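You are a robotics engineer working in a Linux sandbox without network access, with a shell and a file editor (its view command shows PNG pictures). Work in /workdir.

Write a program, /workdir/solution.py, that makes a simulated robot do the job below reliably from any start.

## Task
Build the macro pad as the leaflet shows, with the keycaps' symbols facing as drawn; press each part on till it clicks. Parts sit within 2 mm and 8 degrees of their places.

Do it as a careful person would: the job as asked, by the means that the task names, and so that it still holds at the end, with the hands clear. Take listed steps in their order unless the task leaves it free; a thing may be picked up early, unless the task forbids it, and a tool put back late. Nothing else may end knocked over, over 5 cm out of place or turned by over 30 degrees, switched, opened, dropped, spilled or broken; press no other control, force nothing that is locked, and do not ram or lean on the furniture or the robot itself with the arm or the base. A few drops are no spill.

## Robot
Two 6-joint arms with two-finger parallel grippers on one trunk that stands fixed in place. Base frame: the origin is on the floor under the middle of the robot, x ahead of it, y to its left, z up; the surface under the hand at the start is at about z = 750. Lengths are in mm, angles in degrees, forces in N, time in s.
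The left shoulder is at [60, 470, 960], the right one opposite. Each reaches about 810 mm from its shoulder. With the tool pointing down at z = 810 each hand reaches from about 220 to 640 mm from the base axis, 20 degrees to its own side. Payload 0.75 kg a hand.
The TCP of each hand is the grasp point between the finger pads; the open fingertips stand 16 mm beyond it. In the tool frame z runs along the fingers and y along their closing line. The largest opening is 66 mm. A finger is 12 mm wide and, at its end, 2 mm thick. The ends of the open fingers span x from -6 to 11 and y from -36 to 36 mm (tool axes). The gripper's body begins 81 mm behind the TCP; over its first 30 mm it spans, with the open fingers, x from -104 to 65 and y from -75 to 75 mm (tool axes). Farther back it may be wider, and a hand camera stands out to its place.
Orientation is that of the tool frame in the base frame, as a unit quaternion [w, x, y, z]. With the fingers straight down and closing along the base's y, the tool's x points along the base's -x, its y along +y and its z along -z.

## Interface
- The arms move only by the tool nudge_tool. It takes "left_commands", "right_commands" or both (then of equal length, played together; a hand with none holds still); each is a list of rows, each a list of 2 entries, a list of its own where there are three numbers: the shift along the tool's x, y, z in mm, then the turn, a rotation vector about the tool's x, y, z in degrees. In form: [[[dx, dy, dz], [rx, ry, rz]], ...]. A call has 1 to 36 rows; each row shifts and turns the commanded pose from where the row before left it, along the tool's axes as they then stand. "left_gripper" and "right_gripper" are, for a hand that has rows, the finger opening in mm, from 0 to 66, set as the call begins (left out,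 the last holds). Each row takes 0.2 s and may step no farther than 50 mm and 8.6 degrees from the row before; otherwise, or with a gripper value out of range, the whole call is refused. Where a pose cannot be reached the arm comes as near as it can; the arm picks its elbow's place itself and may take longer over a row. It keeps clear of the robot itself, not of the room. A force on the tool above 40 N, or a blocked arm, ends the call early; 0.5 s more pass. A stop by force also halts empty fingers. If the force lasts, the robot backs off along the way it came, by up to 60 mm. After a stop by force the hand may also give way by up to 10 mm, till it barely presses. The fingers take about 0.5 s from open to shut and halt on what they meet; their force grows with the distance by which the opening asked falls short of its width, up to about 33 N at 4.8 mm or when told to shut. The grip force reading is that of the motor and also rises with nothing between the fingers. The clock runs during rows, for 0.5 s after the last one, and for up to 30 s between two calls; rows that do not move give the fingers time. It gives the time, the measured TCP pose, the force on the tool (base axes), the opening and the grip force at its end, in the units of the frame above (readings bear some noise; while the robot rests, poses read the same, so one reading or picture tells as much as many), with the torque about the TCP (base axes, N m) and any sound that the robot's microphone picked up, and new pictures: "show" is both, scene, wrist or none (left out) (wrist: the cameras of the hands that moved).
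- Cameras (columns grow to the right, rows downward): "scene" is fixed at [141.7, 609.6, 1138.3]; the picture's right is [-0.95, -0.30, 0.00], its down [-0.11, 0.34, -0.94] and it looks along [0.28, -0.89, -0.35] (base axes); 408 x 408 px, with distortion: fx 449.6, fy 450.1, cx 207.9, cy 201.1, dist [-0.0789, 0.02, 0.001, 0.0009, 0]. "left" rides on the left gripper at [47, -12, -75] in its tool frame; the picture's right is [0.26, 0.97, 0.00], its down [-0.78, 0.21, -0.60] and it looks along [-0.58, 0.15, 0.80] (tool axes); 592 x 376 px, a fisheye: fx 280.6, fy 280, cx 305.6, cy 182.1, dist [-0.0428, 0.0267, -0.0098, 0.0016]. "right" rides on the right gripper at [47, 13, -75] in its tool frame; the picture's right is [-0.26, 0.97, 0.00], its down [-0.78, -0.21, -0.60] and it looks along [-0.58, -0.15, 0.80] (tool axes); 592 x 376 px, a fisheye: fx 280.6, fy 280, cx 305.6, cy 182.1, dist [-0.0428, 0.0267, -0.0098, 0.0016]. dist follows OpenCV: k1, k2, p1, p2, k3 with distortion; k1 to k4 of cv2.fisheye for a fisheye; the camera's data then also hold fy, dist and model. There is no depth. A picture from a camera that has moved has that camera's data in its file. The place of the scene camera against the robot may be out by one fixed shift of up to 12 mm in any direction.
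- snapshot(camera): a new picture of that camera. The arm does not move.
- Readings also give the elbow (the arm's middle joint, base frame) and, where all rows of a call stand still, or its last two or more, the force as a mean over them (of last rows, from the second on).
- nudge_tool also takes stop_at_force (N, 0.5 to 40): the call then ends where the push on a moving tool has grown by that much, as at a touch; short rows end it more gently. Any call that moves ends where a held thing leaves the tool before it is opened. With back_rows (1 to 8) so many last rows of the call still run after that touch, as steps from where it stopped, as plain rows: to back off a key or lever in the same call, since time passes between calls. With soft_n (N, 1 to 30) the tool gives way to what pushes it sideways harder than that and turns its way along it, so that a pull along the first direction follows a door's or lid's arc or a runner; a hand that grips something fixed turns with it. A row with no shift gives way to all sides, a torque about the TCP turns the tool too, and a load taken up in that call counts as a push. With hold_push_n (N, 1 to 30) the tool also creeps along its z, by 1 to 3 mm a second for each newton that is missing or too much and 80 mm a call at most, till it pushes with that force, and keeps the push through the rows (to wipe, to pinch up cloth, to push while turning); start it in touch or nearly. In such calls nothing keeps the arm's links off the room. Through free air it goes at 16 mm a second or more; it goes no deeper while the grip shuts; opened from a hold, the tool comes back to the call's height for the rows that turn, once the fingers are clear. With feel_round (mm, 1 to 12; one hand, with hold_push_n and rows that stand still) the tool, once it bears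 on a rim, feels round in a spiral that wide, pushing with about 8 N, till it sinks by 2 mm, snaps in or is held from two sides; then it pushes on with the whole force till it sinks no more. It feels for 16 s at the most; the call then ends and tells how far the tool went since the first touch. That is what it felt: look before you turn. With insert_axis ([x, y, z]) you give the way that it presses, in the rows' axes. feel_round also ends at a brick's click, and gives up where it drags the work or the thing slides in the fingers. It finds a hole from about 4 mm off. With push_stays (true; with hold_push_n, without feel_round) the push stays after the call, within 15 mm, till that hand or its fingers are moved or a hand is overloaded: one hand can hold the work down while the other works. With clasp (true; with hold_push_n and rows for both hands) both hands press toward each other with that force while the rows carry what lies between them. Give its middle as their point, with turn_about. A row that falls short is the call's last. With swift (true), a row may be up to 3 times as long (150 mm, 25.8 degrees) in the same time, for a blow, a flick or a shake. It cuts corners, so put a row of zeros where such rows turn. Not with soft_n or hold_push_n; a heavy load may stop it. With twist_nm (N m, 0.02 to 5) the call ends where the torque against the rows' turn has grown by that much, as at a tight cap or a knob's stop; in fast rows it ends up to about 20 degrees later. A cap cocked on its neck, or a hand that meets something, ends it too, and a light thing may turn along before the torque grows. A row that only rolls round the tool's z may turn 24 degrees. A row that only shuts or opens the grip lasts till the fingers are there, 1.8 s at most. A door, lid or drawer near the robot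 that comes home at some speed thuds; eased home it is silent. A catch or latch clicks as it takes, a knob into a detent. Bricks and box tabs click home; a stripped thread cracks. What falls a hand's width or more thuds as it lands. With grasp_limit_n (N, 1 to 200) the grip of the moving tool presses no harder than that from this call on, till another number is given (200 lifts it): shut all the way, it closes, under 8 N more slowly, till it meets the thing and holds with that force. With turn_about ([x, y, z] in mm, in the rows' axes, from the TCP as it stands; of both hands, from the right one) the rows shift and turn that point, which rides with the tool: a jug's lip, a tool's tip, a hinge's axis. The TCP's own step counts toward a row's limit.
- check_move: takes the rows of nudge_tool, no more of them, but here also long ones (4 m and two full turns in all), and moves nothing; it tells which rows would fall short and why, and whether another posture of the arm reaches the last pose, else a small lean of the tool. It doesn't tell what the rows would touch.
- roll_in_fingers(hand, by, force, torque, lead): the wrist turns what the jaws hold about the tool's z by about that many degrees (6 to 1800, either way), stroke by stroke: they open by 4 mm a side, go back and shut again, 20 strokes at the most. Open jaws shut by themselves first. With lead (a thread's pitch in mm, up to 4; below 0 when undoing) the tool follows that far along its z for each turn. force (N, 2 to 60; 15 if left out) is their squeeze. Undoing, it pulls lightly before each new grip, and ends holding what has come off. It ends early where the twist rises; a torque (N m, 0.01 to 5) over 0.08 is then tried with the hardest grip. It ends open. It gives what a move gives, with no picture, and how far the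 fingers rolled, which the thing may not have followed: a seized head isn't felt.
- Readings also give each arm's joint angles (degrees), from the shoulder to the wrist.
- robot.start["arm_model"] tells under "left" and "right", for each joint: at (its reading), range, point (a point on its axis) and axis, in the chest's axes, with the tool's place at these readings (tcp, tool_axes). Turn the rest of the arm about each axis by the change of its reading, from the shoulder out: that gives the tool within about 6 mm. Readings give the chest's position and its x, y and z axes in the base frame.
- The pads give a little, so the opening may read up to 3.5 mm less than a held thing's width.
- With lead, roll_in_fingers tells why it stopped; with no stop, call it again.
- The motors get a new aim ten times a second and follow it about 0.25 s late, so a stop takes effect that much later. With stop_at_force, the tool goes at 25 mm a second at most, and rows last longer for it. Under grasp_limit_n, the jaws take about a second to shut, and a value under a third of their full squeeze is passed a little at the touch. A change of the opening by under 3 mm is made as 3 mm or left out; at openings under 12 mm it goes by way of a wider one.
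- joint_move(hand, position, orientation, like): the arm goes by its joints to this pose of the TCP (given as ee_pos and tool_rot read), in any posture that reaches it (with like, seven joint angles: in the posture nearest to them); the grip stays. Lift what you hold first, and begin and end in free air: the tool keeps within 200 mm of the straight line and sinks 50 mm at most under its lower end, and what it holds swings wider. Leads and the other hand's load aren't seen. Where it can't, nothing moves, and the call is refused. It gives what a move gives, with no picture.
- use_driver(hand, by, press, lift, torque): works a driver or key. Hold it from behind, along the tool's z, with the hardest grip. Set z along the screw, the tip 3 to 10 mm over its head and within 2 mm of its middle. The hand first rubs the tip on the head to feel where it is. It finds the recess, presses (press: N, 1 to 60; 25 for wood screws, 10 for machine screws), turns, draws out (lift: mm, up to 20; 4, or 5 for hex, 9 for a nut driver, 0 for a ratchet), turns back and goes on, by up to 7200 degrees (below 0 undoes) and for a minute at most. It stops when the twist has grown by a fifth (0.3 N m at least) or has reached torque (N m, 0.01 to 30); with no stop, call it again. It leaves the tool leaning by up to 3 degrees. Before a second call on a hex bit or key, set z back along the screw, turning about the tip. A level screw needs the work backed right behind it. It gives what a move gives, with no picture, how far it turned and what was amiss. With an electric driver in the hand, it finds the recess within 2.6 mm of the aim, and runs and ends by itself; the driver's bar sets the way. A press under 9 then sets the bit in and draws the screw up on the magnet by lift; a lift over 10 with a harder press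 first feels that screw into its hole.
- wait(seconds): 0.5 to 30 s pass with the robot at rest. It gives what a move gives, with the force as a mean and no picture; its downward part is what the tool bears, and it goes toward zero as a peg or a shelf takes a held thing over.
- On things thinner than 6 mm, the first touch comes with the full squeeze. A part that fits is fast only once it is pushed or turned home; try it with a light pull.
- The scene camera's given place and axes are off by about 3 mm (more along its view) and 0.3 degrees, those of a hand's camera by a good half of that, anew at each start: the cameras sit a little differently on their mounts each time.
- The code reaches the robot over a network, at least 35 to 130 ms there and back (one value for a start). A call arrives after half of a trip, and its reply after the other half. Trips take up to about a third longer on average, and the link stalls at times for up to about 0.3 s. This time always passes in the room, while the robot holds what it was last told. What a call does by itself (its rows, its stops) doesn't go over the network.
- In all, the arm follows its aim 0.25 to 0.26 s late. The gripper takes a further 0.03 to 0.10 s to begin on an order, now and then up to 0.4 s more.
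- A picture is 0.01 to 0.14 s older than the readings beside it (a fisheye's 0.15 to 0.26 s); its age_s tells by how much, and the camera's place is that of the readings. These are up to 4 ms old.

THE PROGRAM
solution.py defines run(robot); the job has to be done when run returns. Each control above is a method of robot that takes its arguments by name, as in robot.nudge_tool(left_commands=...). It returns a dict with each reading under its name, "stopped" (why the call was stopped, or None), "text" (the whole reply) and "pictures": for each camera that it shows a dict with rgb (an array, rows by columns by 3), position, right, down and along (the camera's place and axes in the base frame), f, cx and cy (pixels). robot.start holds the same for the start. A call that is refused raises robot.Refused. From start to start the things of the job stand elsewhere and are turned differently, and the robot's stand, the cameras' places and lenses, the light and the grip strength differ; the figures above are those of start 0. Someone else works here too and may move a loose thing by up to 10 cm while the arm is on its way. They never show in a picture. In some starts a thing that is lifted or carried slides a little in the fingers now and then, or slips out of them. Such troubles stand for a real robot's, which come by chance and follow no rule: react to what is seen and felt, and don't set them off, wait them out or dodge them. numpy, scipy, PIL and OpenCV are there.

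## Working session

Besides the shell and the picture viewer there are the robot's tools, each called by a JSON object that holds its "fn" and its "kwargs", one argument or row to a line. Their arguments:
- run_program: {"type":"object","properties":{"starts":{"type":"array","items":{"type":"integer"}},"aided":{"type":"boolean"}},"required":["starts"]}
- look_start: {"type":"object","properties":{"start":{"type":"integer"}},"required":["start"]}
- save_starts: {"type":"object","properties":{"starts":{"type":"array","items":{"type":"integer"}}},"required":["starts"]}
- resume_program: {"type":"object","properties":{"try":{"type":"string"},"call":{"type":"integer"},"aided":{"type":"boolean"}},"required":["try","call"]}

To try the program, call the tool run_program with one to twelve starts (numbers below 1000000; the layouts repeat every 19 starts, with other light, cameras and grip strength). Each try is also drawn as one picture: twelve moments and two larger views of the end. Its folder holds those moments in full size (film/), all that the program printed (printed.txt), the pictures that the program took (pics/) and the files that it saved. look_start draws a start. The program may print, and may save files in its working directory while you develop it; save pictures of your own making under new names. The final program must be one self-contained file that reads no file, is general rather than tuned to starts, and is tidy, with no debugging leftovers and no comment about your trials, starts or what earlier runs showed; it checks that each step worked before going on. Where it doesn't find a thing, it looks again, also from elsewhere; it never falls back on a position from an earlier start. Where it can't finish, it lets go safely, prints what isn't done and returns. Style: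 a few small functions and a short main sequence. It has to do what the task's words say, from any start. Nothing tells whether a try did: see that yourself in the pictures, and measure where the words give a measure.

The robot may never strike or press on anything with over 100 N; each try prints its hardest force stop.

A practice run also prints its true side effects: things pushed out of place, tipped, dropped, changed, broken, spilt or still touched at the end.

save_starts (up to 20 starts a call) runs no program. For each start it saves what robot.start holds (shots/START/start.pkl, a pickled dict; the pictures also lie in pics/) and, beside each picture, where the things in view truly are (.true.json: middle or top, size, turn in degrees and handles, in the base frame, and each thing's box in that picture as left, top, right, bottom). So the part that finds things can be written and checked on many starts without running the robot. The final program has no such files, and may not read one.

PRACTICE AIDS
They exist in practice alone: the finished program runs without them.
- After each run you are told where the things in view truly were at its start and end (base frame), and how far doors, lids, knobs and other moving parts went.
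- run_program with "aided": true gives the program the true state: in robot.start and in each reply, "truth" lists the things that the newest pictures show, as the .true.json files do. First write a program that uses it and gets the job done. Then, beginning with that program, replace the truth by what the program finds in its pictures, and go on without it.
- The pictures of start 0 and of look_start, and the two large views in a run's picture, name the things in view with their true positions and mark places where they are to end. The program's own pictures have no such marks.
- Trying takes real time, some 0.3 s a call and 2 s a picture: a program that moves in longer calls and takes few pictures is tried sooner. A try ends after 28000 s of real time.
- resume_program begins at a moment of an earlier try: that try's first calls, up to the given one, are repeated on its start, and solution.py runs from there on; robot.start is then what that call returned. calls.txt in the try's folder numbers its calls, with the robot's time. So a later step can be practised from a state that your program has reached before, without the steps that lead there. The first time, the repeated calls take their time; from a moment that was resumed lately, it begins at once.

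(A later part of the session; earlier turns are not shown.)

{"fn": "run_program", "kwargs": {
  "starts": [1007,1015,1012,1013,2014,2000,2002,2013,3002,4017,5016,5002],
  "aided": true
}}

```text
start 1007: the program ran to its end; ended at 557 s after 360 calls; force stops 0; side effects: none; picture: runs/037_start1007/film.png
truly, at the start (base frame, mm): key switch middle [435.0, 125.0, 768.0], turned -90.0 degrees; key switch middle [435.0, 90.0, 768.0], turned -90.0 degrees; key switch middle [435.0, 55.0, 768.0], turned -90.0 degrees; key switch middle [435.0, 20.0, 768.0], turned -90.0 degrees; key switch middle [375.0, 125.0, 768.0], turned -90.0 degrees; key switch middle [375.0, 90.0, 768.0], turned -90.0 degrees; key switch middle [375.0, 55.0, 768.0], turned -90.0 degrees; key switch middle [375.0, 20.0, 768.0], turned -90.0 degrees; red keycap middle [387.0, -301.0, 764.0], turned -90.0 degrees; orange keycap middle [447.0, -203.0, 764.0], turned -90.0 degrees; yellow keycap middle [327.0, -252.0, 764.0], turned -90.0 degrees; green keycap middle [447.0, -301.0, 764.0], turned -90.0 degrees; teal keycap middle [447.0, -252.0, 764.0], turned -90.0 degrees; blue keycap middle [327.0, -203.0, 764.0], turned -90.0 degrees; purple keycap middle [387.0, -252.0, 764.0], turned -90.0 degrees; white keycap middle [387.0, -203.0, 764.0], turned -90.0 degrees
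truly, at the end (base frame, mm): key switch middle [401.0, -95.0, 777.0], turned 90.0 degrees; key switch middle [435.0, 90.0, 768.0], turned -90.0 degrees; key switch middle [435.0, 55.0, 768.0], turned -90.0 degrees; key switch middle [435.0, 20.0, 768.0], turned -90.0 degrees; key switch middle [401.0, -38.0, 777.0], turned -180.0 degrees; key switch middle [375.0, 90.0, 768.0], turned -90.0 degrees; key switch middle [375.0, 55.0, 768.0], turned -90.0 degrees; key switch middle [375.0, 20.0, 768.0], turned -90.0 degrees; red keycap middle [387.0, -301.0, 764.0], turned -90.0 degrees; orange keycap middle [447.0, -203.0, 764.0], turned -90.0 degrees; yellow keycap middle [327.0, -252.0, 764.0], turned -90.0 degrees; green keycap middle [447.0, -301.0, 764.0], turned -90.0 degrees; teal keycap middle [447.0, -252.0, 764.0], turned -90.0 degrees; blue keycap middle [327.0, -203.0, 764.0], turned -90.0 degrees; purple keycap middle [387.0, -252.0, 764.0], turned -90.0 degrees; white keycap middle [387.0, -203.0, 764.0], turned -90.0 degrees
Trouble: dropped on purpose (step 0)
Trouble: dropped on purpose (step 1)
Not fitted: 0 (step 2)

start 1015: the program ran to its end; ended at 651 s after 494 calls; force stops 0; side effects: pad switch4 is still touched; picture: runs/037_start1015/film.png
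truly, at the start (base frame, mm): key switch middle [435.0, 175.0, 768.0], turned -90.0 degrees; key switch middle [435.0, 140.0, 768.0], turned -90.0 degrees; key switch middle [435.0, 105.0, 768.0], turned -90.0 degrees; key switch middle [435.0, 70.0, 768.0], turned -90.0 degrees; key switch middle [375.0, 175.0, 768.0], turned -90.0 degrees; key switch middle [375.0, 140.0, 768.0], turned -90.0 degrees; key switch middle [375.0, 105.0, 768.0], turned -90.0 degrees; key switch middle [375.0, 70.0, 768.0], turned -90.0 degrees; red keycap middle [387.0, -251.0, 764.0], turned -90.0 degrees; orange keycap middle [447.0, -153.0, 764.0], turned -90.0 degrees; yellow keycap middle [327.0, -202.0, 764.0], turned -90.0 degrees; green keycap middle [447.0, -251.0, 764.0], turned -90.0 degrees; teal keycap middle [447.0, -202.0, 764.0], turned -90.0 degrees; blue keycap middle [327.0, -153.0, 764.0], turned -90.0 degrees; purple keycap middle [387.0, -202.0, 764.0], turned -90.0 degrees; white keycap middle [387.0, -153.0, 764.0], turned -90.0 degrees
truly, at the end (base frame, mm): key switch middle [411.0, -30.0, 777.0], turned 178.0 degrees; key switch middle [436.0, 105.0, 768.0], turned -90.0 degrees; key switch middle [436.0, 70.0, 768.0], turned -90.0 degrees; key switch middle [318.0, -106.0, 778.0], turned -134.0 degrees; key switch middle [376.0, 140.0, 768.0], turned -90.0 degrees; key switch middle [376.0, 105.0, 768.0], turned -90.0 degrees; key switch middle [376.0, 70.0, 768.0], turned -90.0 degrees; red keycap middle [388.0, -251.0, 764.0], turned -90.0 degrees; orange keycap middle [448.0, -153.0, 764.0], turned -90.0 degrees; yellow keycap middle [328.0, -202.0, 764.0], turned -90.0 degrees; green keycap middle [448.0, -251.0, 764.0], turned -90.0 degrees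; teal keycap middle [448.0, -202.0, 764.0], turned -90.0 degrees; blue keycap middle [328.0, -153.0, 764.0], turned -90.0 degrees; purple keycap middle [388.0, -202.0, 764.0], turned -90.0 degrees; white keycap middle [388.0, -153.0, 764.0], turned -90.0 degrees; large knob middle [311.0, 165.0, 766.0], turned -90.0 degrees
Trouble: dropped on purpose (step 0)
Trouble: dropped on purpose (step 1)
Not fitted: 1 (step 1)

start 1012: the program ran to its end; ended at 650 s after 430 calls; force stops 0; side effects: none; picture: runs/037_start1012/film.png
truly, at the start (base frame, mm): key switch middle [485.0, 125.0, 768.0], turned -90.0 degrees; key switch middle [485.0, 90.0, 768.0], turned -90.0 degrees; key switch middle [485.0, 55.0, 768.0], turned -90.0 degrees; key switch middle [485.0, 20.0, 768.0], turned -90.0 degrees; key switch middle [425.0, 125.0, 768.0], turned -90.0 degrees; key switch middle [425.0, 90.0, 768.0], turned -90.0 degrees; key switch middle [425.0, 55.0, 768.0], turned -90.0 degrees; key switch middle [425.0, 20.0, 768.0], turned -90.0 degrees; red keycap middle [437.0, -301.0, 764.0], turned -90.0 degrees; orange keycap middle [497.0, -203.0, 764.0], turned -90.0 degrees; yellow keycap middle [377.0, -252.0, 764.0], turned -90.0 degrees; green keycap middle [497.0, -301.0, 764.0], turned -90.0 degrees; teal keycap middle [497.0, -252.0, 764.0], turned -90.0 degrees; blue keycap middle [377.0, -203.0, 764.0], turned -90.0 degrees; purple keycap middle [437.0, -252.0, 764.0], turned -90.0 degrees; white keycap middle [437.0, -203.0, 764.0], turned -90.0 degrees
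truly, at the end (base frame, mm): key switch middle [387.0, -55.0, 777.0], turned -90.0 degrees; key switch middle [464.0, 76.0, 768.0], turned -90.0 degrees; key switch middle [464.0, 41.0, 768.0], turned -90.0 degrees; key switch middle [332.0, -119.0, 765.0], turned -178.0 degrees; key switch middle [404.0, 41.0, 768.0], turned -94.0 degrees; red keycap middle [416.0, -280.0, 764.0], turned -90.0 degrees; orange keycap middle [476.0, -182.0, 764.0], turned -90.0 degrees; yellow keycap middle [356.0, -231.0, 764.0], turned -90.0 degrees; green keycap middle [477.0, -280.0, 764.0], turned -90.0 degrees; teal keycap middle [477.0, -231.0, 764.0], turned -90.0 degrees; blue keycap middle [356.0, -182.0, 764.0], turned -90.0 degrees; purple keycap middle [416.0, -231.0, 764.0], turned -90.0 degrees; white keycap middle [416.0, -182.0, 764.0], turned -90.0 degrees; large knob middle [338.0, 136.0, 766.0], turned -90.0 degrees; small knob middle [338.0, 81.0, 766.0], turned -90.0 degrees; small display middle [326.0, -49.0, 767.0], turned -90.0 degrees
Trouble: dropped on purpose (step 0)
Trouble: dropped on purpose (step 1)
Not fitted: 1 (step 1)

start 1013: the program ran to its end; ended at 597 s after 379 calls; force stops 0; side effects: none; picture: runs/037_start1013/film.png
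truly, at the start (base frame, mm): key switch middle [435.0, 75.0, 768.0], turned -90.0 degrees; key switch middle [435.0, 40.0, 768.0], turned -90.0 degrees; key switch middle [435.0, 5.0, 768.0], turned -90.0 degrees; key switch middle [435.0, -30.0, 768.0], turned -90.0 degrees; key switch middle [375.0, 75.0, 768.0], turned -90.0 degrees; key switch middle [375.0, 40.0, 768.0], turned -90.0 degrees; key switch middle [375.0, 5.0, 768.0], turned -90.0 degrees; key switch middle [375.0, -30.0, 768.0], turned -90.0 degrees; red keycap middle [387.0, -351.0, 764.0], turned -90.0 degrees; orange keycap middle [447.0, -253.0, 764.0], turned -90.0 degrees; yellow keycap middle [327.0, -302.0, 764.0], turned -90.0 degrees; green keycap middle [447.0, -351.0, 764.0], turned -90.0 degrees; teal keycap middle [447.0, -302.0, 764.0], turned -90.0 degrees; blue keycap middle [327.0, -253.0, 764.0], turned -90.0 degrees; purple keycap middle [387.0, -302.0, 764.0], turned -90.0 degrees; white keycap middle [387.0, -253.0, 764.0], turned -90.0 degrees
truly, at the end (base frame, mm): key switch middle [358.0, -88.0, 777.0], turned 0.0 degrees; key switch middle [435.0, 41.0, 768.0], turned -90.0 degrees; key switch middle [435.0, 6.0, 768.0], turned -90.0 degrees; key switch middle [435.0, -29.0, 768.0], turned -90.0 degrees; key switch middle [401.0, -107.0, 777.0], turned -90.0 degrees; key switch middle [375.0, 41.0, 768.0], turned -90.0 degrees; key switch middle [375.0, 6.0, 768.0], turned -90.0 degrees; key switch middle [375.0, -30.0, 768.0], turned -91.0 degrees; red keycap middle [387.0, -351.0, 764.0], turned -90.0 degrees; orange keycap middle [447.0, -253.0, 764.0], turned -90.0 degrees; yellow keycap middle [327.0, -302.0, 764.0], turned -90.0 degrees; green keycap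 middle [447.0, -351.0, 764.0], turned -90.0 degrees; teal keycap middle [447.0, -302.0, 764.0], turned -90.0 degrees; blue keycap middle [327.0, -253.0, 764.0], turned -90.0 degrees; purple keycap middle [387.0, -302.0, 764.0], turned -90.0 degrees; white keycap middle [387.0, -253.0, 764.0], turned -90.0 degrees
Trouble: dropped on purpose (step 0)
Trouble: a move was stopped (stopped in row 2 (right hand): the held thing left the tool; the commanded pose is now the measured one) (step 0)
Trouble: dropped on purpose (step 1)
Not fitted: 0 (step 2)

start 2014: the program ran to its end; ended at 652 s after 439 calls; force stops 0; side effects: none; picture: runs/037_start2014/film.png
truly, at the start (base frame, mm): key switch middle [435.0, 126.0, 768.0], turned -90.0 degrees; key switch middle [435.0, 91.0, 768.0], turned -90.0 degrees; key switch middle [435.0, 56.0, 768.0], turned -90.0 degrees; key switch middle [435.0, 21.0, 768.0], turned -90.0 degrees; key switch middle [375.0, 126.0, 768.0], turned -90.0 degrees; key switch middle [375.0, 91.0, 768.0], turned -90.0 degrees; key switch middle [375.0, 56.0, 768.0], turned -90.0 degrees; key switch middle [375.0, 21.0, 768.0], turned -90.0 degrees; red keycap middle [387.0, -301.0, 764.0], turned -90.0 degrees; orange keycap middle [447.0, -203.0, 764.0], turned -90.0 degrees; yellow keycap middle [327.0, -252.0, 764.0], turned -90.0 degrees; green keycap middle [447.0, -301.0, 764.0], turned -90.0 degrees; teal keycap middle [447.0, -252.0, 764.0], turned -90.0 degrees; blue keycap middle [327.0, -203.0, 764.0], turned -90.0 degrees; purple keycap middle [387.0, -252.0, 764.0], turned -90.0 degrees; white keycap middle [387.0, -203.0, 764.0], turned -90.0 degrees
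truly, at the end (base frame, mm): key switch middle [328.0, 353.0, 763.0], turned 97.0 degrees; key switch middle [436.0, 89.0, 768.0], turned -90.0 degrees; key switch middle [436.0, 54.0, 768.0], turned -90.0 degrees; key switch middle [436.0, 19.0, 768.0], turned -90.0 degrees; key switch middle [357.0, -77.0, 777.0], turned -90.0 degrees; key switch middle [376.0, 89.0, 768.0], turned -90.0 degrees; key switch middle [376.0, 54.0, 768.0], turned -90.0 degrees; key switch middle [376.0, 19.0, 768.0], turned -90.0 degrees; red keycap middle [388.0, -302.0, 764.0], turned -90.0 degrees; orange keycap middle [448.0, -204.0, 764.0], turned -90.0 degrees; yellow keycap middle [328.0, -253.0, 764.0], turned -90.0 degrees; green keycap middle [448.0, -302.0, 764.0], turned -90.0 degrees; teal keycap middle [448.0, -253.0, 764.0], turned -90.0 degrees; blue keycap middle [328.0, -204.0, 764.0], turned -90.0 degrees; purple keycap middle [374.0, -182.0, 764.0], turned -90.0 degrees; white keycap middle [388.0, -204.0, 764.0], turned -90.0 degrees
Trouble: the switch did not click (step 0)
Trouble: dropped on purpose (step 1)
Trouble: the purple keycap was not found (step 1)
Not fitted: 1 (step 1)

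start 2000: the program ran to its end; ended at 637 s after 344 calls; force stops 0; side effects: none; picture: runs/037_start2000/film.png
truly, at the start (base frame, mm): key switch middle [485.0, 125.0, 768.0], turned -90.0 degrees; key switch middle [485.0, 90.0, 768.0], turned -90.0 degrees; key switch middle [485.0, 55.0, 768.0], turned -90.0 degrees; key switch middle [485.0, 20.0, 768.0], turned -90.0 degrees; key switch middle [425.0, 125.0, 768.0], turned -90.0 degrees; key switch middle [425.0, 90.0, 768.0], turned -90.0 degrees; key switch middle [425.0, 55.0, 768.0], turned -90.0 degrees; key switch middle [425.0, 20.0, 768.0], turned -90.0 degrees; red keycap middle [437.0, -301.0, 764.0], turned -90.0 degrees; orange keycap middle [497.0, -203.0, 764.0], turned -90.0 degrees; yellow keycap middle [377.0, -252.0, 764.0], turned -90.0 degrees; green keycap middle [497.0, -301.0, 764.0], turned -90.0 degrees; teal keycap middle [497.0, -252.0, 764.0], turned -90.0 degrees; blue keycap middle [377.0, -203.0, 764.0], turned -90.0 degrees; purple keycap middle [437.0, -252.0, 764.0], turned -90.0 degrees; white keycap middle [437.0, -203.0, 764.0], turned -90.0 degrees
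truly, at the end (base frame, mm): key switch middle [385.0, -50.0, 777.0], turned -90.0 degrees; key switch middle [462.0, 79.0, 768.0], turned -90.0 degrees; key switch middle [462.0, 44.0, 768.0], turned -90.0 degrees; key switch middle [462.0, 9.0, 768.0], turned -90.0 degrees; key switch middle [402.0, 114.0, 768.0], turned -90.0 degrees; key switch middle [402.0, 79.0, 768.0], turned -90.0 degrees; key switch middle [402.0, 44.0, 768.0], turned -90.0 degrees; key switch middle [402.0, 8.0, 768.0], turned -90.0 degrees; orange keycap middle [474.0, -215.0, 764.0], turned -90.0 degrees; yellow keycap middle [354.0, -264.0, 764.0], turned -90.0 degrees; green keycap middle [474.0, -312.0, 764.0], turned -90.0 degrees; teal keycap middle [465.0, -255.0, 764.0], turned -89.0 degrees; blue keycap middle [354.0, -215.0, 764.0], turned -90.0 degrees; purple keycap middle [414.0, -264.0, 764.0], turned -90.0 degrees; white keycap middle [414.0, -215.0, 764.0], turned -90.0 degrees; large knob middle [337.0, 103.0, 766.0], turned -90.0 degrees
Trouble: dropped on purpose (step 1)
Trouble: the teal keycap was not found (step 1)
Trouble: the teal keycap was not found (step 1)
Trouble: the teal keycap was not found (step 1)
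Trouble: the teal keycap was not found (step 1)
Trouble: the teal keycap was not found (step 1)
Trouble: the teal keycap was not found (step 1)
Trouble: the teal keycap was not found (step 1)
Trouble: the teal keycap was not found (step 1)
Not fitted: 1 (step 1)

start 2002: the program ran to its end; ended at 651 s after 356 calls; force stops 0; side effects: none; picture: runs/037_start2002/film.png
truly, at the start (base frame, mm): key switch middle [435.0, 225.0, 768.0], turned -90.0 degrees; key switch middle [435.0, 190.0, 768.0], turned -90.0 degrees; key switch middle [435.0, 155.0, 768.0], turned -90.0 degrees; key switch middle [435.0, 120.0, 768.0], turned -90.0 degrees; key switch middle [375.0, 225.0, 768.0], turned -90.0 degrees; key switch middle [375.0, 190.0, 768.0], turned -90.0 degrees; key switch middle [375.0, 155.0, 768.0], turned -90.0 degrees; key switch middle [375.0, 120.0, 768.0], turned -90.0 degrees; red keycap middle [387.0, -201.0, 764.0], turned -90.0 degrees; orange keycap middle [447.0, -103.0, 764.0], turned -90.0 degrees; yellow keycap middle [327.0, -152.0, 764.0], turned -90.0 degrees; green keycap middle [447.0, -201.0, 764.0], turned -90.0 degrees; teal keycap middle [447.0, -152.0, 764.0], turned -90.0 degrees; blue keycap middle [327.0, -103.0, 764.0], turned -90.0 degrees; purple keycap middle [387.0, -152.0, 764.0], turned -90.0 degrees; white keycap middle [387.0, -103.0, 764.0], turned -90.0 degrees
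truly, at the end (base frame, mm): key switch middle [401.0, 5.0, 777.0], turned -90.0 degrees; key switch middle [435.0, 190.0, 768.0], turned -90.0 degrees; key switch middle [435.0, 155.0, 768.0], turned -90.0 degrees; key switch middle [435.0, 120.0, 768.0], turned -90.0 degrees; key switch middle [375.0, 225.0, 768.0], turned -90.0 degrees; key switch middle [375.0, 190.0, 768.0], turned -90.0 degrees; key switch middle [375.0, 155.0, 768.0], turned -90.0 degrees; key switch middle [375.0, 120.0, 768.0], turned -90.0 degrees; red keycap middle [387.0, -201.0, 764.0], turned -90.0 degrees; orange keycap middle [447.0, -103.0, 764.0], turned -90.0 degrees; yellow keycap middle [327.0, -152.0, 764.0], turned -90.0 degrees; green keycap middle [426.0, -126.0, 764.0], turned -92.0 degrees; teal keycap middle [447.0, -152.0, 764.0], turned -90.0 degrees; blue keycap middle [327.0, -103.0, 764.0], turned -90.0 degrees; purple keycap middle [387.0, -152.0, 764.0], turned -90.0 degrees; white keycap middle [387.0, -103.0, 764.0], turned -90.0 degrees
Trouble: dropped on purpose (step 1)
Trouble: the green keycap was not found (step 1)
Trouble: the green keycap was not found (step 1)
Trouble: the green keycap was not found (step 1)
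Trouble: the green keycap was not found (step 1)
Not fitted: 1 (step 1)

start 2013: the program ran to its end; ended at 652 s after 362 calls; force stops 0; side effects: none; picture: runs/037_start2013/film.png
truly, at the start (base frame, mm): key switch middle [385.0, 176.0, 768.0], turned -90.0 degrees; key switch middle [385.0, 141.0, 768.0], turned -90.0 degrees; key switch middle [385.0, 106.0, 768.0], turned -90.0 degrees; key switch middle [385.0, 71.0, 768.0], turned -90.0 degrees; key switch middle [325.0, 176.0, 768.0], turned -90.0 degrees; key switch middle [325.0, 141.0, 768.0], turned -90.0 degrees; key switch middle [325.0, 106.0, 768.0], turned -90.0 degrees; key switch middle [325.0, 71.0, 768.0], turned -90.0 degrees; red keycap middle [337.0, -251.0, 764.0], turned -90.0 degrees; orange keycap middle [397.0, -153.0, 764.0], turned -90.0 degrees; yellow keycap middle [277.0, -202.0, 764.0], turned -90.0 degrees; green keycap middle [397.0, -251.0, 764.0], turned -90.0 degrees; teal keycap middle [397.0, -202.0, 764.0], turned -90.0 degrees; blue keycap middle [277.0, -153.0, 764.0], turned -90.0 degrees; purple keycap middle [337.0, -202.0, 764.0], turned -90.0 degrees; white keycap middle [337.0, -153.0, 764.0], turned -90.0 degrees
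truly, at the end (base frame, mm): key switch middle [308.0, -6.0, 777.0], turned -92.0 degrees; key switch middle [385.0, 140.0, 768.0], turned -90.0 degrees; key switch middle [385.0, 105.0, 768.0], turned -90.0 degrees; key switch middle [385.0, 70.0, 768.0], turned -90.0 degrees; key switch middle [325.0, 175.0, 768.0], turned -90.0 degrees; key switch middle [325.0, 140.0, 768.0], turned -90.0 degrees; key switch middle [325.0, 105.0, 768.0], turned -90.0 degrees; key switch middle [325.0, 70.0, 768.0], turned -90.0 degrees; red keycap middle [337.0, -251.0, 764.0], turned -90.0 degrees; orange keycap middle [397.0, -153.0, 764.0], turned -90.0 degrees; yellow keycap middle [277.0, -202.0, 764.0], turned -90.0 degrees; green keycap middle [397.0, -251.0, 764.0], turned -90.0 degrees; teal keycap middle [397.0, -202.0, 764.0], turned -90.0 degrees; blue keycap middle [291.0, -63.0, 782.0], turned -92.0 degrees; purple keycap middle [337.0, -202.0, 764.0], turned -90.0 degrees; white keycap middle [337.0, -153.0, 764.0], turned -90.0 degrees
Trouble: dropped on purpose (step 1)
Trouble: the blue keycap was not found (step 1)
Trouble: the blue keycap was not found (step 1)
Trouble: the blue keycap was not found (step 1)
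Trouble: the blue keycap was not found (step 1)
Not fitted: 1 (step 1)

start 3002: the program ran to its end; ended at 651 s after 325 calls; force stops 0; side effects: none; picture: runs/037_start3002/film.png
truly, at the start (base frame, mm): key switch middle [435.0, 126.0, 768.0], turned -90.0 degrees; key switch middle [435.0, 91.0, 768.0], turned -90.0 degrees; key switch middle [435.0, 56.0, 768.0], turned -90.0 degrees; key switch middle [435.0, 21.0, 768.0], turned -90.0 degrees; key switch middle [375.0, 126.0, 768.0], turned -90.0 degrees; key switch middle [375.0, 91.0, 768.0], turned -90.0 degrees; key switch middle [375.0, 56.0, 768.0], turned -90.0 degrees; key switch middle [375.0, 21.0, 768.0], turned -90.0 degrees; red keycap middle [387.0, -301.0, 764.0], turned -90.0 degrees; orange keycap middle [447.0, -203.0, 764.0], turned -90.0 degrees; yellow keycap middle [327.0, -252.0, 764.0], turned -90.0 degrees; green keycap middle [447.0, -301.0, 764.0], turned -90.0 degrees; teal keycap middle [447.0, -252.0, 764.0], turned -90.0 degrees; blue keycap middle [327.0, -203.0, 764.0], turned -90.0 degrees; purple keycap middle [387.0, -252.0, 764.0], turned -90.0 degrees; white keycap middle [387.0, -203.0, 764.0], turned -90.0 degrees
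truly, at the end (base frame, mm): key switch middle [435.0, 126.0, 768.0], turned -90.0 degrees; key switch middle [435.0, 91.0, 768.0], turned -90.0 degrees; key switch middle [435.0, 56.0, 768.0], turned -90.0 degrees; key switch middle [435.0, 21.0, 768.0], turned -90.0 degrees; key switch middle [375.0, 126.0, 768.0], turned -90.0 degrees; key switch middle [375.0, 91.0, 768.0], turned -90.0 degrees; key switch middle [375.0, 56.0, 768.0], turned -90.0 degrees; key switch middle [375.0, 21.0, 768.0], turned -90.0 degrees; red keycap middle [387.0, -301.0, 764.0], turned -90.0 degrees; orange keycap middle [447.0, -203.0, 764.0], turned -90.0 degrees; yellow keycap middle [327.0, -252.0, 764.0], turned -90.0 degrees; green keycap middle [447.0, -301.0, 764.0], turned -90.0 degrees; teal keycap middle [447.0, -252.0, 764.0], turned -90.0 degrees; blue keycap middle [327.0, -203.0, 764.0], turned -90.0 degrees; purple keycap middle [387.0, -252.0, 764.0], turned -90.0 degrees; white keycap middle [387.0, -203.0, 764.0], turned -90.0 degrees
Trouble: dropped on purpose (step 0)
Trouble: the small knob was not found (step 0)
Trouble: the small knob was not found (step 0)
Trouble: the small knob was not found (step 0)
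Trouble: the small knob was not found (step 0)
Trouble: the small knob was not found (step 0)
Not fitted: 1 (step 0)

start 4017: the program ran to its end; ended at 653 s after 333 calls; force stops 0; side effects: none; picture: runs/037_start4017/film.png
truly, at the start (base frame, mm): key switch middle [435.0, 176.0, 768.0], turned -90.0 degrees; key switch middle [435.0, 141.0, 768.0], turned -90.0 degrees; key switch middle [435.0, 106.0, 768.0], turned -90.0 degrees; key switch middle [435.0, 71.0, 768.0], turned -90.0 degrees; key switch middle [375.0, 176.0, 768.0], turned -90.0 degrees; key switch middle [375.0, 141.0, 768.0], turned -90.0 degrees; key switch middle [375.0, 106.0, 768.0], turned -90.0 degrees; key switch middle [375.0, 71.0, 768.0], turned -90.0 degrees; red keycap middle [387.0, -251.0, 764.0], turned -90.0 degrees; orange keycap middle [447.0, -153.0, 764.0], turned -90.0 degrees; yellow keycap middle [327.0, -202.0, 764.0], turned -90.0 degrees; green keycap middle [447.0, -251.0, 764.0], turned -90.0 degrees; teal keycap middle [447.0, -202.0, 764.0], turned -90.0 degrees; blue keycap middle [327.0, -153.0, 764.0], turned -90.0 degrees; purple keycap middle [387.0, -202.0, 764.0], turned -90.0 degrees; white keycap middle [387.0, -153.0, 764.0], turned -90.0 degrees
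truly, at the end (base frame, mm): key switch middle [435.0, 175.0, 768.0], turned -90.0 degrees; key switch middle [435.0, 140.0, 768.0], turned -90.0 degrees; key switch middle [435.0, 105.0, 768.0], turned -90.0 degrees; key switch middle [435.0, 70.0, 768.0], turned -90.0 degrees; key switch middle [375.0, 175.0, 768.0], turned -90.0 degrees; key switch middle [375.0, 140.0, 768.0], turned -90.0 degrees; key switch middle [375.0, 105.0, 768.0], turned -90.0 degrees; key switch middle [375.0, 70.0, 768.0], turned -90.0 degrees; red keycap middle [387.0, -251.0, 764.0], turned -90.0 degrees; orange keycap middle [447.0, -153.0, 764.0], turned -90.0 degrees; yellow keycap middle [327.0, -202.0, 764.0], turned -90.0 degrees; green keycap middle [447.0, -251.0, 764.0], turned -90.0 degrees; teal keycap middle [447.0, -202.0, 764.0], turned -90.0 degrees; blue keycap middle [327.0, -153.0, 764.0], turned -90.0 degrees; purple keycap middle [387.0, -202.0, 764.0], turned -90.0 degrees; white keycap middle [387.0, -153.0, 764.0], turned -90.0 degrees
Trouble: dropped on purpose (step 0)
Trouble: the large knob was not found (step 0)
Trouble: the large knob was not found (step 0)
Trouble: the large knob was not found (step 0)
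Trouble: the large knob was not found (step 0)
Trouble: the large knob was not found (step 0)
Trouble: the large knob was not found (step 0)
Not fitted: 1 (step 0)

start 5016: the program ran to its end; ended at 650 s after 461 calls; force stops 0; side effects: none; picture: runs/037_start5016/film.png
truly, at the start (base frame, mm): key switch middle [435.0, 125.0, 768.0], turned -90.0 degrees; key switch middle [435.0, 90.0, 768.0], turned -90.0 degrees; key switch middle [435.0, 55.0, 768.0], turned -90.0 degrees; key switch middle [435.0, 20.0, 768.0], turned -90.0 degrees; key switch middle [375.0, 125.0, 768.0], turned -90.0 degrees; key switch middle [375.0, 90.0, 768.0], turned -90.0 degrees; key switch middle [375.0, 55.0, 768.0], turned -90.0 degrees; key switch middle [375.0, 20.0, 768.0], turned -90.0 degrees; red keycap middle [387.0, -301.0, 764.0], turned -90.0 degrees; orange keycap middle [447.0, -203.0, 764.0], turned -90.0 degrees; yellow keycap middle [327.0, -252.0, 764.0], turned -90.0 degrees; green keycap middle [447.0, -301.0, 764.0], turned -90.0 degrees; teal keycap middle [447.0, -252.0, 764.0], turned -90.0 degrees; blue keycap middle [327.0, -203.0, 764.0], turned -90.0 degrees; purple keycap middle [387.0, -252.0, 764.0], turned -90.0 degrees; white keycap middle [387.0, -203.0, 764.0], turned -90.0 degrees
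truly, at the end (base frame, mm): key switch middle [435.0, 125.0, 768.0], turned -90.0 degrees; key switch middle [435.0, 90.0, 768.0], turned -90.0 degrees; key switch middle [435.0, 55.0, 768.0], turned -90.0 degrees; key switch middle [435.0, 20.0, 768.0], turned -90.0 degrees; key switch middle [375.0, 125.0, 768.0], turned -90.0 degrees; key switch middle [375.0, 90.0, 768.0], turned -90.0 degrees; key switch middle [375.0, 55.0, 768.0], turned -90.0 degrees; key switch middle [375.0, 20.0, 768.0], turned -90.0 degrees; red keycap middle [387.0, -301.0, 764.0], turned -90.0 degrees; orange keycap middle [447.0, -203.0, 764.0], turned -90.0 degrees; yellow keycap middle [327.0, -252.0, 764.0], turned -90.0 degrees; green keycap middle [447.0, -301.0, 764.0], turned -90.0 degrees; teal keycap middle [447.0, -252.0, 764.0], turned -90.0 degrees; blue keycap middle [327.0, -203.0, 764.0], turned -90.0 degrees; purple keycap middle [387.0, -252.0, 764.0], turned -90.0 degrees; white keycap middle [387.0, -203.0, 764.0], turned -90.0 degrees
Trouble: dropped on purpose (step 0)
Trouble: the display was not gripped (step 0)
Trouble: a pose was out of reach (step 0)
Trouble: a pose was out of reach (step 0)
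Trouble: a pose was out of reach (step 0)
Not fitted: 1 (step 0)

start 5002: the program ran to its end; ended at 651 s after 476 calls; force stops 0; side effects: none; picture: runs/037_start5002/film.png
truly, at the start (base frame, mm): key switch middle [485.0, 125.0, 768.0], turned -90.0 degrees; key switch middle [485.0, 90.0, 768.0], turned -90.0 degrees; key switch middle [485.0, 55.0, 768.0], turned -90.0 degrees; key switch middle [485.0, 20.0, 768.0], turned -90.0 degrees; key switch middle [425.0, 125.0, 768.0], turned -90.0 degrees; key switch middle [425.0, 90.0, 768.0], turned -90.0 degrees; key switch middle [425.0, 55.0, 768.0], turned -90.0 degrees; key switch middle [425.0, 20.0, 768.0], turned -90.0 degrees; red keycap middle [437.0, -301.0, 764.0], turned -90.0 degrees; orange keycap middle [497.0, -203.0, 764.0], turned -90.0 degrees; yellow keycap middle [377.0, -252.0, 764.0], turned -90.0 degrees; green keycap middle [497.0, -301.0, 764.0], turned -90.0 degrees; teal keycap middle [497.0, -252.0, 764.0], turned -90.0 degrees; blue keycap middle [377.0, -203.0, 764.0], turned -90.0 degrees; purple keycap middle [437.0, -252.0, 764.0], turned -90.0 degrees; white keycap middle [437.0, -203.0, 764.0], turned -90.0 degrees
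truly, at the end (base frame, mm): key switch middle [462.0, 131.0, 768.0], turned -90.0 degrees; key switch middle [462.0, 96.0, 768.0], turned -90.0 degrees; key switch middle [462.0, 61.0, 768.0], turned -90.0 degrees; key switch middle [402.0, 131.0, 768.0], turned -90.0 degrees; key switch middle [402.0, 96.0, 768.0], turned -90.0 degrees; key switch middle [402.0, 61.0, 768.0], turned -90.0 degrees; key switch middle [402.0, 26.0, 768.0], turned -90.0 degrees; red keycap middle [414.0, -295.0, 764.0], turned -90.0 degrees; orange keycap middle [474.0, -197.0, 764.0], turned -90.0 degrees; yellow keycap middle [354.0, -246.0, 764.0], turned -90.0 degrees; green keycap middle [474.0, -295.0, 764.0], turned -90.0 degrees; teal keycap middle [474.0, -246.0, 764.0], turned -90.0 degrees; blue keycap middle [354.0, -197.0, 764.0], turned -90.0 degrees; purple keycap middle [414.0, -246.0, 764.0], turned -90.0 degrees; white keycap middle [414.0, -197.0, 764.0], turned -90.0 degrees; large knob middle [337.0, 121.0, 766.0], turned -90.0 degrees
Trouble: dropped on purpose (step 0)
Trouble: the display was not gripped (step 0)
Trouble: the display is not where it was (step 0)
Not fitted: 1 (step 0)
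```

```bash
cd /workdir && for s in 2000 2002 2013 3002 4017; do echo "#### $s"; grep -E "HUNT|INSPECT|DROP|Trouble|RECOVER|=====|cpu" runs/037_start$s/dev.txt | cut -c1-220 | head -24; done
```

```text
#### 2000
===== 0 switch [460.6 113.4 767.8] tilt 0 yaw -1 c67 FIT left tilt 30 stretch 475 roll 93 at [461. 119. 784.] open 24 cost 42 crowd 0
===== 1 teal keycap [ 471.6 -263.5  763.7] tilt 0 yaw -1 c96 FIT right tilt 30 stretch 422 roll -72 at [ 472. -270.  775.] open 28 cost 35 crowd 0
DROP [ 469. -262.  839.]
Trouble: dropped on purpose
RECOVER 1 c117
HUNT teal keycap
  INSPECT#33 c137 t=228 [0.84] [ 265. -135.  766.] score -0.16 teal keycap [ 254.9 -117.4  758.9] tilt 102 yaw 172 | blue keycap [354.0, -215.0, 764.0] yaw -90.0 tilt 0
  INSPECT#34 c139 t=232 [0.96] [ 494. -372.  766.] score -0.16 teal keycap [ 489.9 -362.1  756.3] tilt 1 yaw 180 | green keycap [474.0, -312.0, 764.0] yaw -90.0 tilt 0
  INSPECT#35 c141 t=237 [0.84] [ 301. -141.  766.] score -0.15 teal keycap [ 280.4 -153.2  766.9] tilt 97 yaw 151 | blue keycap [354.0, -215.0, 764.0] yaw -90.0 tilt 0
  INSPECT#36 c143 t=240 [0.89] [501. -38. 766.] score -0.25 teal keycap [520.4 -27.7 766.9] tilt 97 yaw 168 | key switch [462.0, 9.0, 768.0] yaw -90.0 tilt 0
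  INSPECT#37 c145 t=243 [0.91] [503. -56. 766.] score -0.25 teal keycap [520.4 -43.9 766.9] tilt 98 yaw -179 | key switch [462.0, 9.0, 768.0] yaw -90.0 tilt 0
Trouble: the teal keycap was not found
RECOVER 2 c145
HUNT teal keycap
  INSPECT#45 c165 t=282 [0.91] [499. -56. 767.] score -0.13 teal keycap [518.6 -45.6 766.9] tilt 89 yaw -67 | key switch [462.0, 9.0, 768.0] yaw -90.0 tilt 0
  INSPECT#46 c167 t=285 [0.91] [501. -40. 767.] score -0.24 teal keycap [519.8 -28.1 766.9] tilt 97 yaw 175 | key switch [462.0, 9.0, 768.0] yaw -90.0 tilt 0
  INSPECT#47 c169 t=289 [0.99] [ 494. -372.  767.] score -0.14 teal keycap [ 482.1 -359.5  758.9] tilt 100 yaw 180 | green keycap [474.0, -312.0, 764.0] yaw -90.0 tilt 0
  INSPECT#48 c171 t=294 [0.9] [ 347. -114.  767.] score -0.04 teal keycap [330.2 -99.4 766.9] tilt 83 yaw -176 | key switch [385.0, -50.0, 777.0] yaw -90.0 tilt 0
  INSPECT#49 c173 t=296 [0.95] [ 300. -142.  767.] score -0.19 teal keycap [ 279.6 -152.7  766.9] tilt 96 yaw 136 | blue keycap [354.0, -215.0, 764.0] yaw -90.0 tilt 0
Trouble: the teal keycap was not found
RECOVER 3 c173
HUNT teal keycap
  INSPECT#61 c199 t=346 [0.91] [499. -55. 766.] score -0.13 teal keycap [518.6 -44.5 766.1] tilt 89 yaw 54 | key switch [462.0, 9.0, 768.0] yaw -90.0 tilt 0
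  INSPECT#62 c201 t=350 [0.98] [ 494. -371.  766.] score -0.14 teal keycap [ 489.  -355.4  758. ] tilt 89 yaw 115 | green keycap [474.0, -312.0, 764.0] yaw -90.0 tilt 0
#### 2002
===== 0 switch [437.9 225.6 766.9] tilt 0 yaw 1 c38 FIT left tilt 30 stretch 401 roll 74 at [438. 232. 783.] open 24 cost 39 crowd 0
===== 1 green keycap [ 445.  -201.4  762.8] tilt 0 yaw -0 c83 FIT right tilt 30 stretch 417 roll -78 at [ 445. -207.  774.] open 28 cost 39 crowd 0
DROP [ 430. -133.  838.]
Trouble: dropped on purpose
RECOVER 1 c111
HUNT green keycap
  INSPECT#44 c155 t=247 [0.85] [471. -46. 765.] score -0.14 green keycap [493.2 -35.6 764.9] tilt 88 yaw -5 | orange keycap [447.0, -103.0, 764.0] yaw -90.0 tilt 0
  INSPECT#45 c158 t=255 [0.87] [472.  38. 765.] score -0.12 green keycap [494.2  25.6 764.9] tilt 89 yaw 3 | key switch [401.0, 5.0, 777.0] yaw -90.0 tilt 0
  INSPECT#46 c160 t=258 [0.6] [274.  26. 765.] score -0.05 green keycap [292.7  17.6 764.9] tilt 99 yaw -154 | key switch [401.0, 5.0, 777.0] yaw -90.0 tilt 0
  INSPECT#47 c162 t=262 [0.78] [242. 184. 765.] score -0.2 green keycap [223.6 198.4 754.4] tilt 4 yaw 178 | key switch [375.0, 190.0, 768.0] yaw -90.0 tilt 0
  INSPECT#48 c164 t=266 [0.87] [473.  74. 765.] score -0.13 green keycap [494.5  63.6 764.9] tilt 89 yaw 26 | key switch [435.0, 120.0, 768.0] yaw -90.0 tilt 0
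Trouble: the green keycap was not found
RECOVER 2 c164
HUNT green keycap
  INSPECT#66 c207 t=352 [0.84] [472. -46. 765.] score -0.13 green keycap [493.1 -35.4 764.9] tilt 88 yaw 4 | orange keycap [447.0, -103.0, 764.0] yaw -90.0 tilt 0
  INSPECT#67 c210 t=360 [0.67] [274.  28. 765.] score 0.04 green keycap [292.7  17.3 764.9] tilt 94 yaw -158 | key switch [401.0, 5.0, 777.0] yaw -90.0 tilt 0
  INSPECT#68 c212 t=364 [0.85] [472.  38. 765.] score -0.14 green keycap [494.3  27.2 764.9] tilt 89 yaw 49 | key switch [401.0, 5.0, 777.0] yaw -90.0 tilt 0
  INSPECT#69 c214 t=368 [0.73] [242. 184. 765.] score -0.16 green keycap [258.7 174.  756.9] tilt 100 yaw -179 | key switch [375.0, 190.0, 768.0] yaw -90.0 tilt 0
  INSPECT#70 c216 t=372 [0.71] [240.  28. 765.] score -0.19 green keycap [226.   30.8 756.9] tilt 105 yaw -175 | blue keycap [327.0, -103.0, 764.0] yaw -90.0 tilt 0
Trouble: the green keycap was not found
RECOVER 3 c216
HUNT green keycap
  INSPECT#88 c259 t=459 [0.85] [471. -42. 765.] score -0.11 green keycap [493.1 -31.2 765. ] tilt 88 yaw -19 | orange keycap [447.0, -103.0, 764.0] yaw -90.0 tilt 0
  INSPECT#89 c262 t=467 [0.86] [472.  40. 765.] score -0.09 green keycap [494.2  29.2 765. ] tilt 88 yaw -40 | key switch [401.0, 5.0, 777.0] yaw -90.0 tilt 0
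#### 2013
===== 0 switch [386.5 174.1 766.9] tilt 0 yaw -1 c36 FIT left tilt 30 stretch 379 roll 77 at [387. 180. 783.] open 24 cost 34 crowd 0
===== 1 blue keycap [ 274.  -153.   762.8] tilt 0 yaw -2 c93 FIT right tilt 30 stretch 298 roll -68 at [ 274. -159.  774.] open 28 cost 33 crowd 0
DROP [292. -69. 841.]
Trouble: dropped on purpose
RECOVER 1 c107
HUNT blue keycap
  INSPECT#42 c147 t=235 [0.91] [289. 230. 765.] score -0.13 blue keycap [306.1 216.8 757. ] tilt 95 yaw -75 | key switch [325.0, 175.0, 768.0] yaw -90.0 tilt 0
  INSPECT#43 c150 t=242 [0.88] [222. -15. 765.] score 0.28 blue keycap [241.6  -5.  765. ] tilt 104 yaw 179 | key switch [308.0, -6.0, 777.0] yaw -92.0 tilt 0
  INSPECT#44 c153 t=249 [0.84] [190. 133. 765.] score -0.38 blue keycap [207.2 122.3 757. ] tilt 103 yaw 180 | key switch [325.0, 105.0, 768.0] yaw -90.0 tilt 0
  INSPECT#45 c156 t=255 [0.75] [187. -97. 765.] score -0.25 blue keycap [173.7 -78.3 757. ] tilt 102 yaw 113 | blue keycap [291.0, -63.0, 782.0] yaw -92.0 tilt 0
  INSPECT#46 c158 t=258 [0.89] [188. -49. 765.] score -0.23 blue keycap [175.6 -30.4 757. ] tilt 104 yaw 122 | blue keycap [291.0, -63.0, 782.0] yaw -92.0 tilt 0
Trouble: the blue keycap was not found
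RECOVER 2 c158
HUNT blue keycap
  INSPECT#64 c197 t=331 [0.93] [287. 230. 765.] score -0.14 blue keycap [303.6 216.8 756.9] tilt 95 yaw -96 | key switch [325.0, 175.0, 768.0] yaw -90.0 tilt 0
  INSPECT#65 c200 t=337 [0.76] [187. -97. 765.] score -0.27 blue keycap [176.2 -78.5 756.9] tilt 102 yaw 119 | blue keycap [291.0, -63.0, 782.0] yaw -92.0 tilt 0
  INSPECT#66 c202 t=340 [0.87] [222. -19. 765.] score 0.12 blue keycap [242.9  -8.5 764.9] tilt 104 yaw 163 | key switch [308.0, -6.0, 777.0] yaw -92.0 tilt 0
  INSPECT#67 c205 t=347 [0.83] [190. 131. 765.] score -0.39 blue keycap [206.8 131.5 756.9] tilt 103 yaw 180 | key switch [325.0, 140.0, 768.0] yaw -90.0 tilt 0
  INSPECT#68 c208 t=353 [0.73] [221. -89. 765.] score -0.12 blue keycap [ 204.9 -101.1  764.9] tilt 110 yaw 168 | blue keycap [291.0, -63.0, 782.0] yaw -92.0 tilt 0
Trouble: the blue keycap was not found
RECOVER 3 c208
HUNT blue keycap
  INSPECT#86 c248 t=430 [0.75] [187. -98. 765.] score -0.19 blue keycap [174.5 -80.8 757. ] tilt 103 yaw 122 | blue keycap [291.0, -63.0, 782.0] yaw -92.0 tilt 0
  INSPECT#87 c251 t=437 [0.9] [289. 231. 765.] score -0.14 blue keycap [306.3 216.8 757. ] tilt 95 yaw -78 | key switch [325.0, 175.0, 768.0] yaw -90.0 tilt 0
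#### 3002
===== 0 small knob [308.2  59.3 762.3] tilt 0 yaw -1 c39 FIT right tilt 32 stretch 485 roll -122 at [308.  53. 773.] open 30 cost 38 crowd 0
DROP [364. -47. 838.]
Trouble: dropped on purpose
RECOVER 1 c52
HUNT small knob
  INSPECT#37 c93 t=182 [0.86] [497. -45. 762.] score -0.16 small knob [495.5 -28.5 754.2] tilt 178 yaw 40 | key switch [435.0, 21.0, 768.0] yaw -90.0 tilt 0
  INSPECT#38 c96 t=190 [0.73] [497.  23. 762.] score -0.1 small knob [496.2  39.3 754.3] tilt 178 yaw -20 | key switch [435.0, 56.0, 768.0] yaw -90.0 tilt 0
  INSPECT#39 c98 t=194 [0.77] [306. 179. 762.] score -0.11 small knob [293.9 161.6 754.3] tilt 178 yaw 0 | key switch [375.0, 126.0, 768.0] yaw -90.0 tilt 0
  INSPECT#40 c101 t=200 [0.92] [ 497. -265.  762.] score -0.15 small knob [ 495.7 -256.3  754.3] tilt 179 yaw -100 | teal keycap [447.0, -252.0, 764.0] yaw -90.0 tilt 0
  INSPECT#41 c104 t=207 [0.68] [498.  93. 762.] score -0.1 small knob [496.4 103.2 754.3] tilt 179 yaw 20 | key switch [435.0, 91.0, 768.0] yaw -90.0 tilt 0
Trouble: the small knob was not found
RECOVER 2 c104
HUNT small knob
  INSPECT#59 c145 t=289 [0.86] [497. -45. 762.] score -0.14 small knob [496.1 -38.2 754.4] tilt 178 yaw -80 | key switch [435.0, 21.0, 768.0] yaw -90.0 tilt 0
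  INSPECT#60 c148 t=296 [0.83] [310. 179. 762.] score -0.11 small knob [298.3 158.5 754.4] tilt 177 yaw 20 | key switch [375.0, 126.0, 768.0] yaw -90.0 tilt 0
  INSPECT#61 c150 t=299 [0.67] [498.  95. 762.] score -0.14 small knob [496.  108.8 754.3] tilt 178 yaw 60 | key switch [435.0, 126.0, 768.0] yaw -90.0 tilt 0
  INSPECT#62 c153 t=306 [0.92] [ 497. -265.  762.] score -0.13 small knob [ 496.2 -258.2  754.3] tilt 179 yaw 160 | teal keycap [447.0, -252.0, 764.0] yaw -90.0 tilt 0
  INSPECT#63 c156 t=313 [0.77] [258.  73. 762.] score -0.12 small knob [251.   55.7 762.4] tilt 178 yaw 160 | key switch [375.0, 56.0, 768.0] yaw -90.0 tilt 0
Trouble: the small knob was not found
RECOVER 3 c156
HUNT small knob
  INSPECT#81 c196 t=391 [0.83] [308. 179. 763.] score -0.1 small knob [296.7 161.6 756.2] tilt 90 yaw -10 | key switch [375.0, 126.0, 768.0] yaw -90.0 tilt 0
  INSPECT#82 c199 t=398 [0.86] [498. -35. 763.] score -0.17 small knob [496.  -42.  754.5] tilt 179 yaw -20 | key switch [435.0, 21.0, 768.0] yaw -90.0 tilt 0
  INSPECT#83 c202 t=406 [0.65] [498.  93. 763.] score -0.09 small knob [496.1 105.7 754.4] tilt 179 yaw 160 | key switch [435.0, 91.0, 768.0] yaw -90.0 tilt 0
#### 4017
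===== 0 large knob [313.1 168.8 764.8] tilt 0 yaw -1 c20 FIT left tilt 32 stretch 317 roll 64 at [313. 175. 775.] open 40 cost 43 crowd 0
DROP [341.  37. 838.]
Trouble: dropped on purpose
RECOVER 1 c50
HUNT large knob
  INSPECT#23 c78 t=135 [0.94] [ 498. -214.  766.] score -0.03 large knob [ 481.4 -207.2  764.1] tilt 84 yaw 172 | teal keycap [447.0, -202.0, 764.0] yaw -90.0 tilt 0
  INSPECT#24 c80 t=138 [0.95] [ 498. -232.  766.] score 0.04 large knob [ 480.1 -243.6  764.2] tilt 91 yaw -180 | green keycap [447.0, -251.0, 764.0] yaw -90.0 tilt 0
  INSPECT#25 c82 t=141 [0.95] [499. -64. 766.] score -0.02 large knob [482.5 -74.6 764.1] tilt 84 yaw -180 | orange keycap [447.0, -153.0, 764.0] yaw -90.0 tilt 0
  INSPECT#26 c85 t=148 [0.96] [337. 234. 766.] score -0.27 large knob [318.3 243.8 764.1] tilt 92 yaw -138 | key switch [375.0, 175.0, 768.0] yaw -90.0 tilt 0
  INSPECT#27 c87 t=151 [0.92] [395. 233. 766.] score -0.28 large knob [378.4 243.5 764.1] tilt 90 yaw 39 | key switch [375.0, 175.0, 768.0] yaw -90.0 tilt 0
Trouble: the large knob was not found
RECOVER 2 c87
HUNT large knob
  INSPECT#40 c118 t=212 [0.91] [ 498. -212.  766.] score -0.02 large knob [ 480.  -222.4  764.2] tilt 97 yaw -169 | teal keycap [447.0, -202.0, 764.0] yaw -90.0 tilt 0
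  INSPECT#41 c121 t=220 [0.87] [500.   8. 766.] score -0.02 large knob [483.5  19.5 764.2] tilt 84 yaw 180 | key switch [435.0, 70.0, 768.0] yaw -90.0 tilt 0
  INSPECT#42 c124 t=228 [0.93] [499. -60. 766.] score -0.0 large knob [481.4 -71.3 764.2] tilt 96 yaw 169 | orange keycap [447.0, -153.0, 764.0] yaw -90.0 tilt 0
  INSPECT#43 c126 t=232 [0.91] [ 498. -234.  766.] score 0.05 large knob [ 480.2 -245.1  764.3] tilt 91 yaw -179 | green keycap [447.0, -251.0, 764.0] yaw -90.0 tilt 0
  INSPECT#44 c129 t=238 [0.88] [455. 232. 766.] score -0.26 large knob [438.  243.5 764.2] tilt 90 yaw -18 | key switch [435.0, 175.0, 768.0] yaw -90.0 tilt 0
Trouble: the large knob was not found
RECOVER 3 c129
HUNT large knob
  INSPECT#63 c173 t=327 [0.93] [458. 232. 765.] score -0.22 large knob [441.6 245.2 763.6] tilt 90 yaw -179 | key switch [435.0, 175.0, 768.0] yaw -90.0 tilt 0
  INSPECT#64 c175 t=330 [0.9] [378. 233. 765.] score -0.22 large knob [360.1 245.2 763.6] tilt 91 yaw -102 | key switch [375.0, 175.0, 768.0] yaw -90.0 tilt 0
  INSPECT#65 c178 t=337 [0.93] [500. -64. 765.] score -0.01 large knob [482.  -73.3 763.6] tilt 91 yaw 180 | orange keycap [447.0, -153.0, 764.0] yaw -90.0 tilt 0
```

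```bash
cd /workdir && cat lg.py t40.py
```

```text
from dv import *
import sys
def load(run): return pickle.load(open(f'runs/{run}/log.pkl','rb'))
def pic(o): p=dict(o['pic']);p['rgb']=cv2.imdecode(p['rgb'],1) if p['rgb'].ndim<3 else p['rgb'];return p
def view(o,after=True):
    a=o.get('after') if after and o.get('after') else o
    X=nudged(o['read'],a['error']);B=fingers(X,o['opening'])
    W=[Thing(KINDS[n],at) for n,at in a['things']]
    if o['load']: B.append(Thing(KINDS[o['load']],X@o.get('hold2',o['hold']),1.5))
    return View(pic(o),X@o['mount'],B),W,X
def raw(v,centre,size,sc): return draw(v,[],[],centre,size,sc)
if __name__=='__main__':
    L=load(sys.argv[1]);mode=sys.argv[2];ims=[]
    for i in map(int,sys.argv[3:]):
        v,W,X=view(L[i]);held=v.blockers[4:]
        if mode=='full': ims.append(text(draw(v,W+held,v.blockers[:4],sc=1.2),str(i)))
        elif mode=='raw': ims.append(text(draw(v,[],[],sc=1.2),str(i)))
        elif mode=='tip': ims.append(text(draw(v,W+held,v.blockers[:4],apply(X,[3,0,16]),55,3),str(i)))
        elif mode=='tipraw': ims.append(text(draw(v,[],[],apply(X,[3,0,16]),55,3),str(i)))
    sheet(ims,min(len(ims),2 if mode in('full','raw') else 4))
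from lg import *
ims=[]
for a in sys.argv[2:]:
    s,i=a.split(':');L=load(sys.argv[1]+'_start'+s);v,W,X=view(L[int(i)])
    ims.append(text(draw(v,W+v.blockers[4:],v.blockers[:4],sc=1),a))
sheet(ims,2)
```

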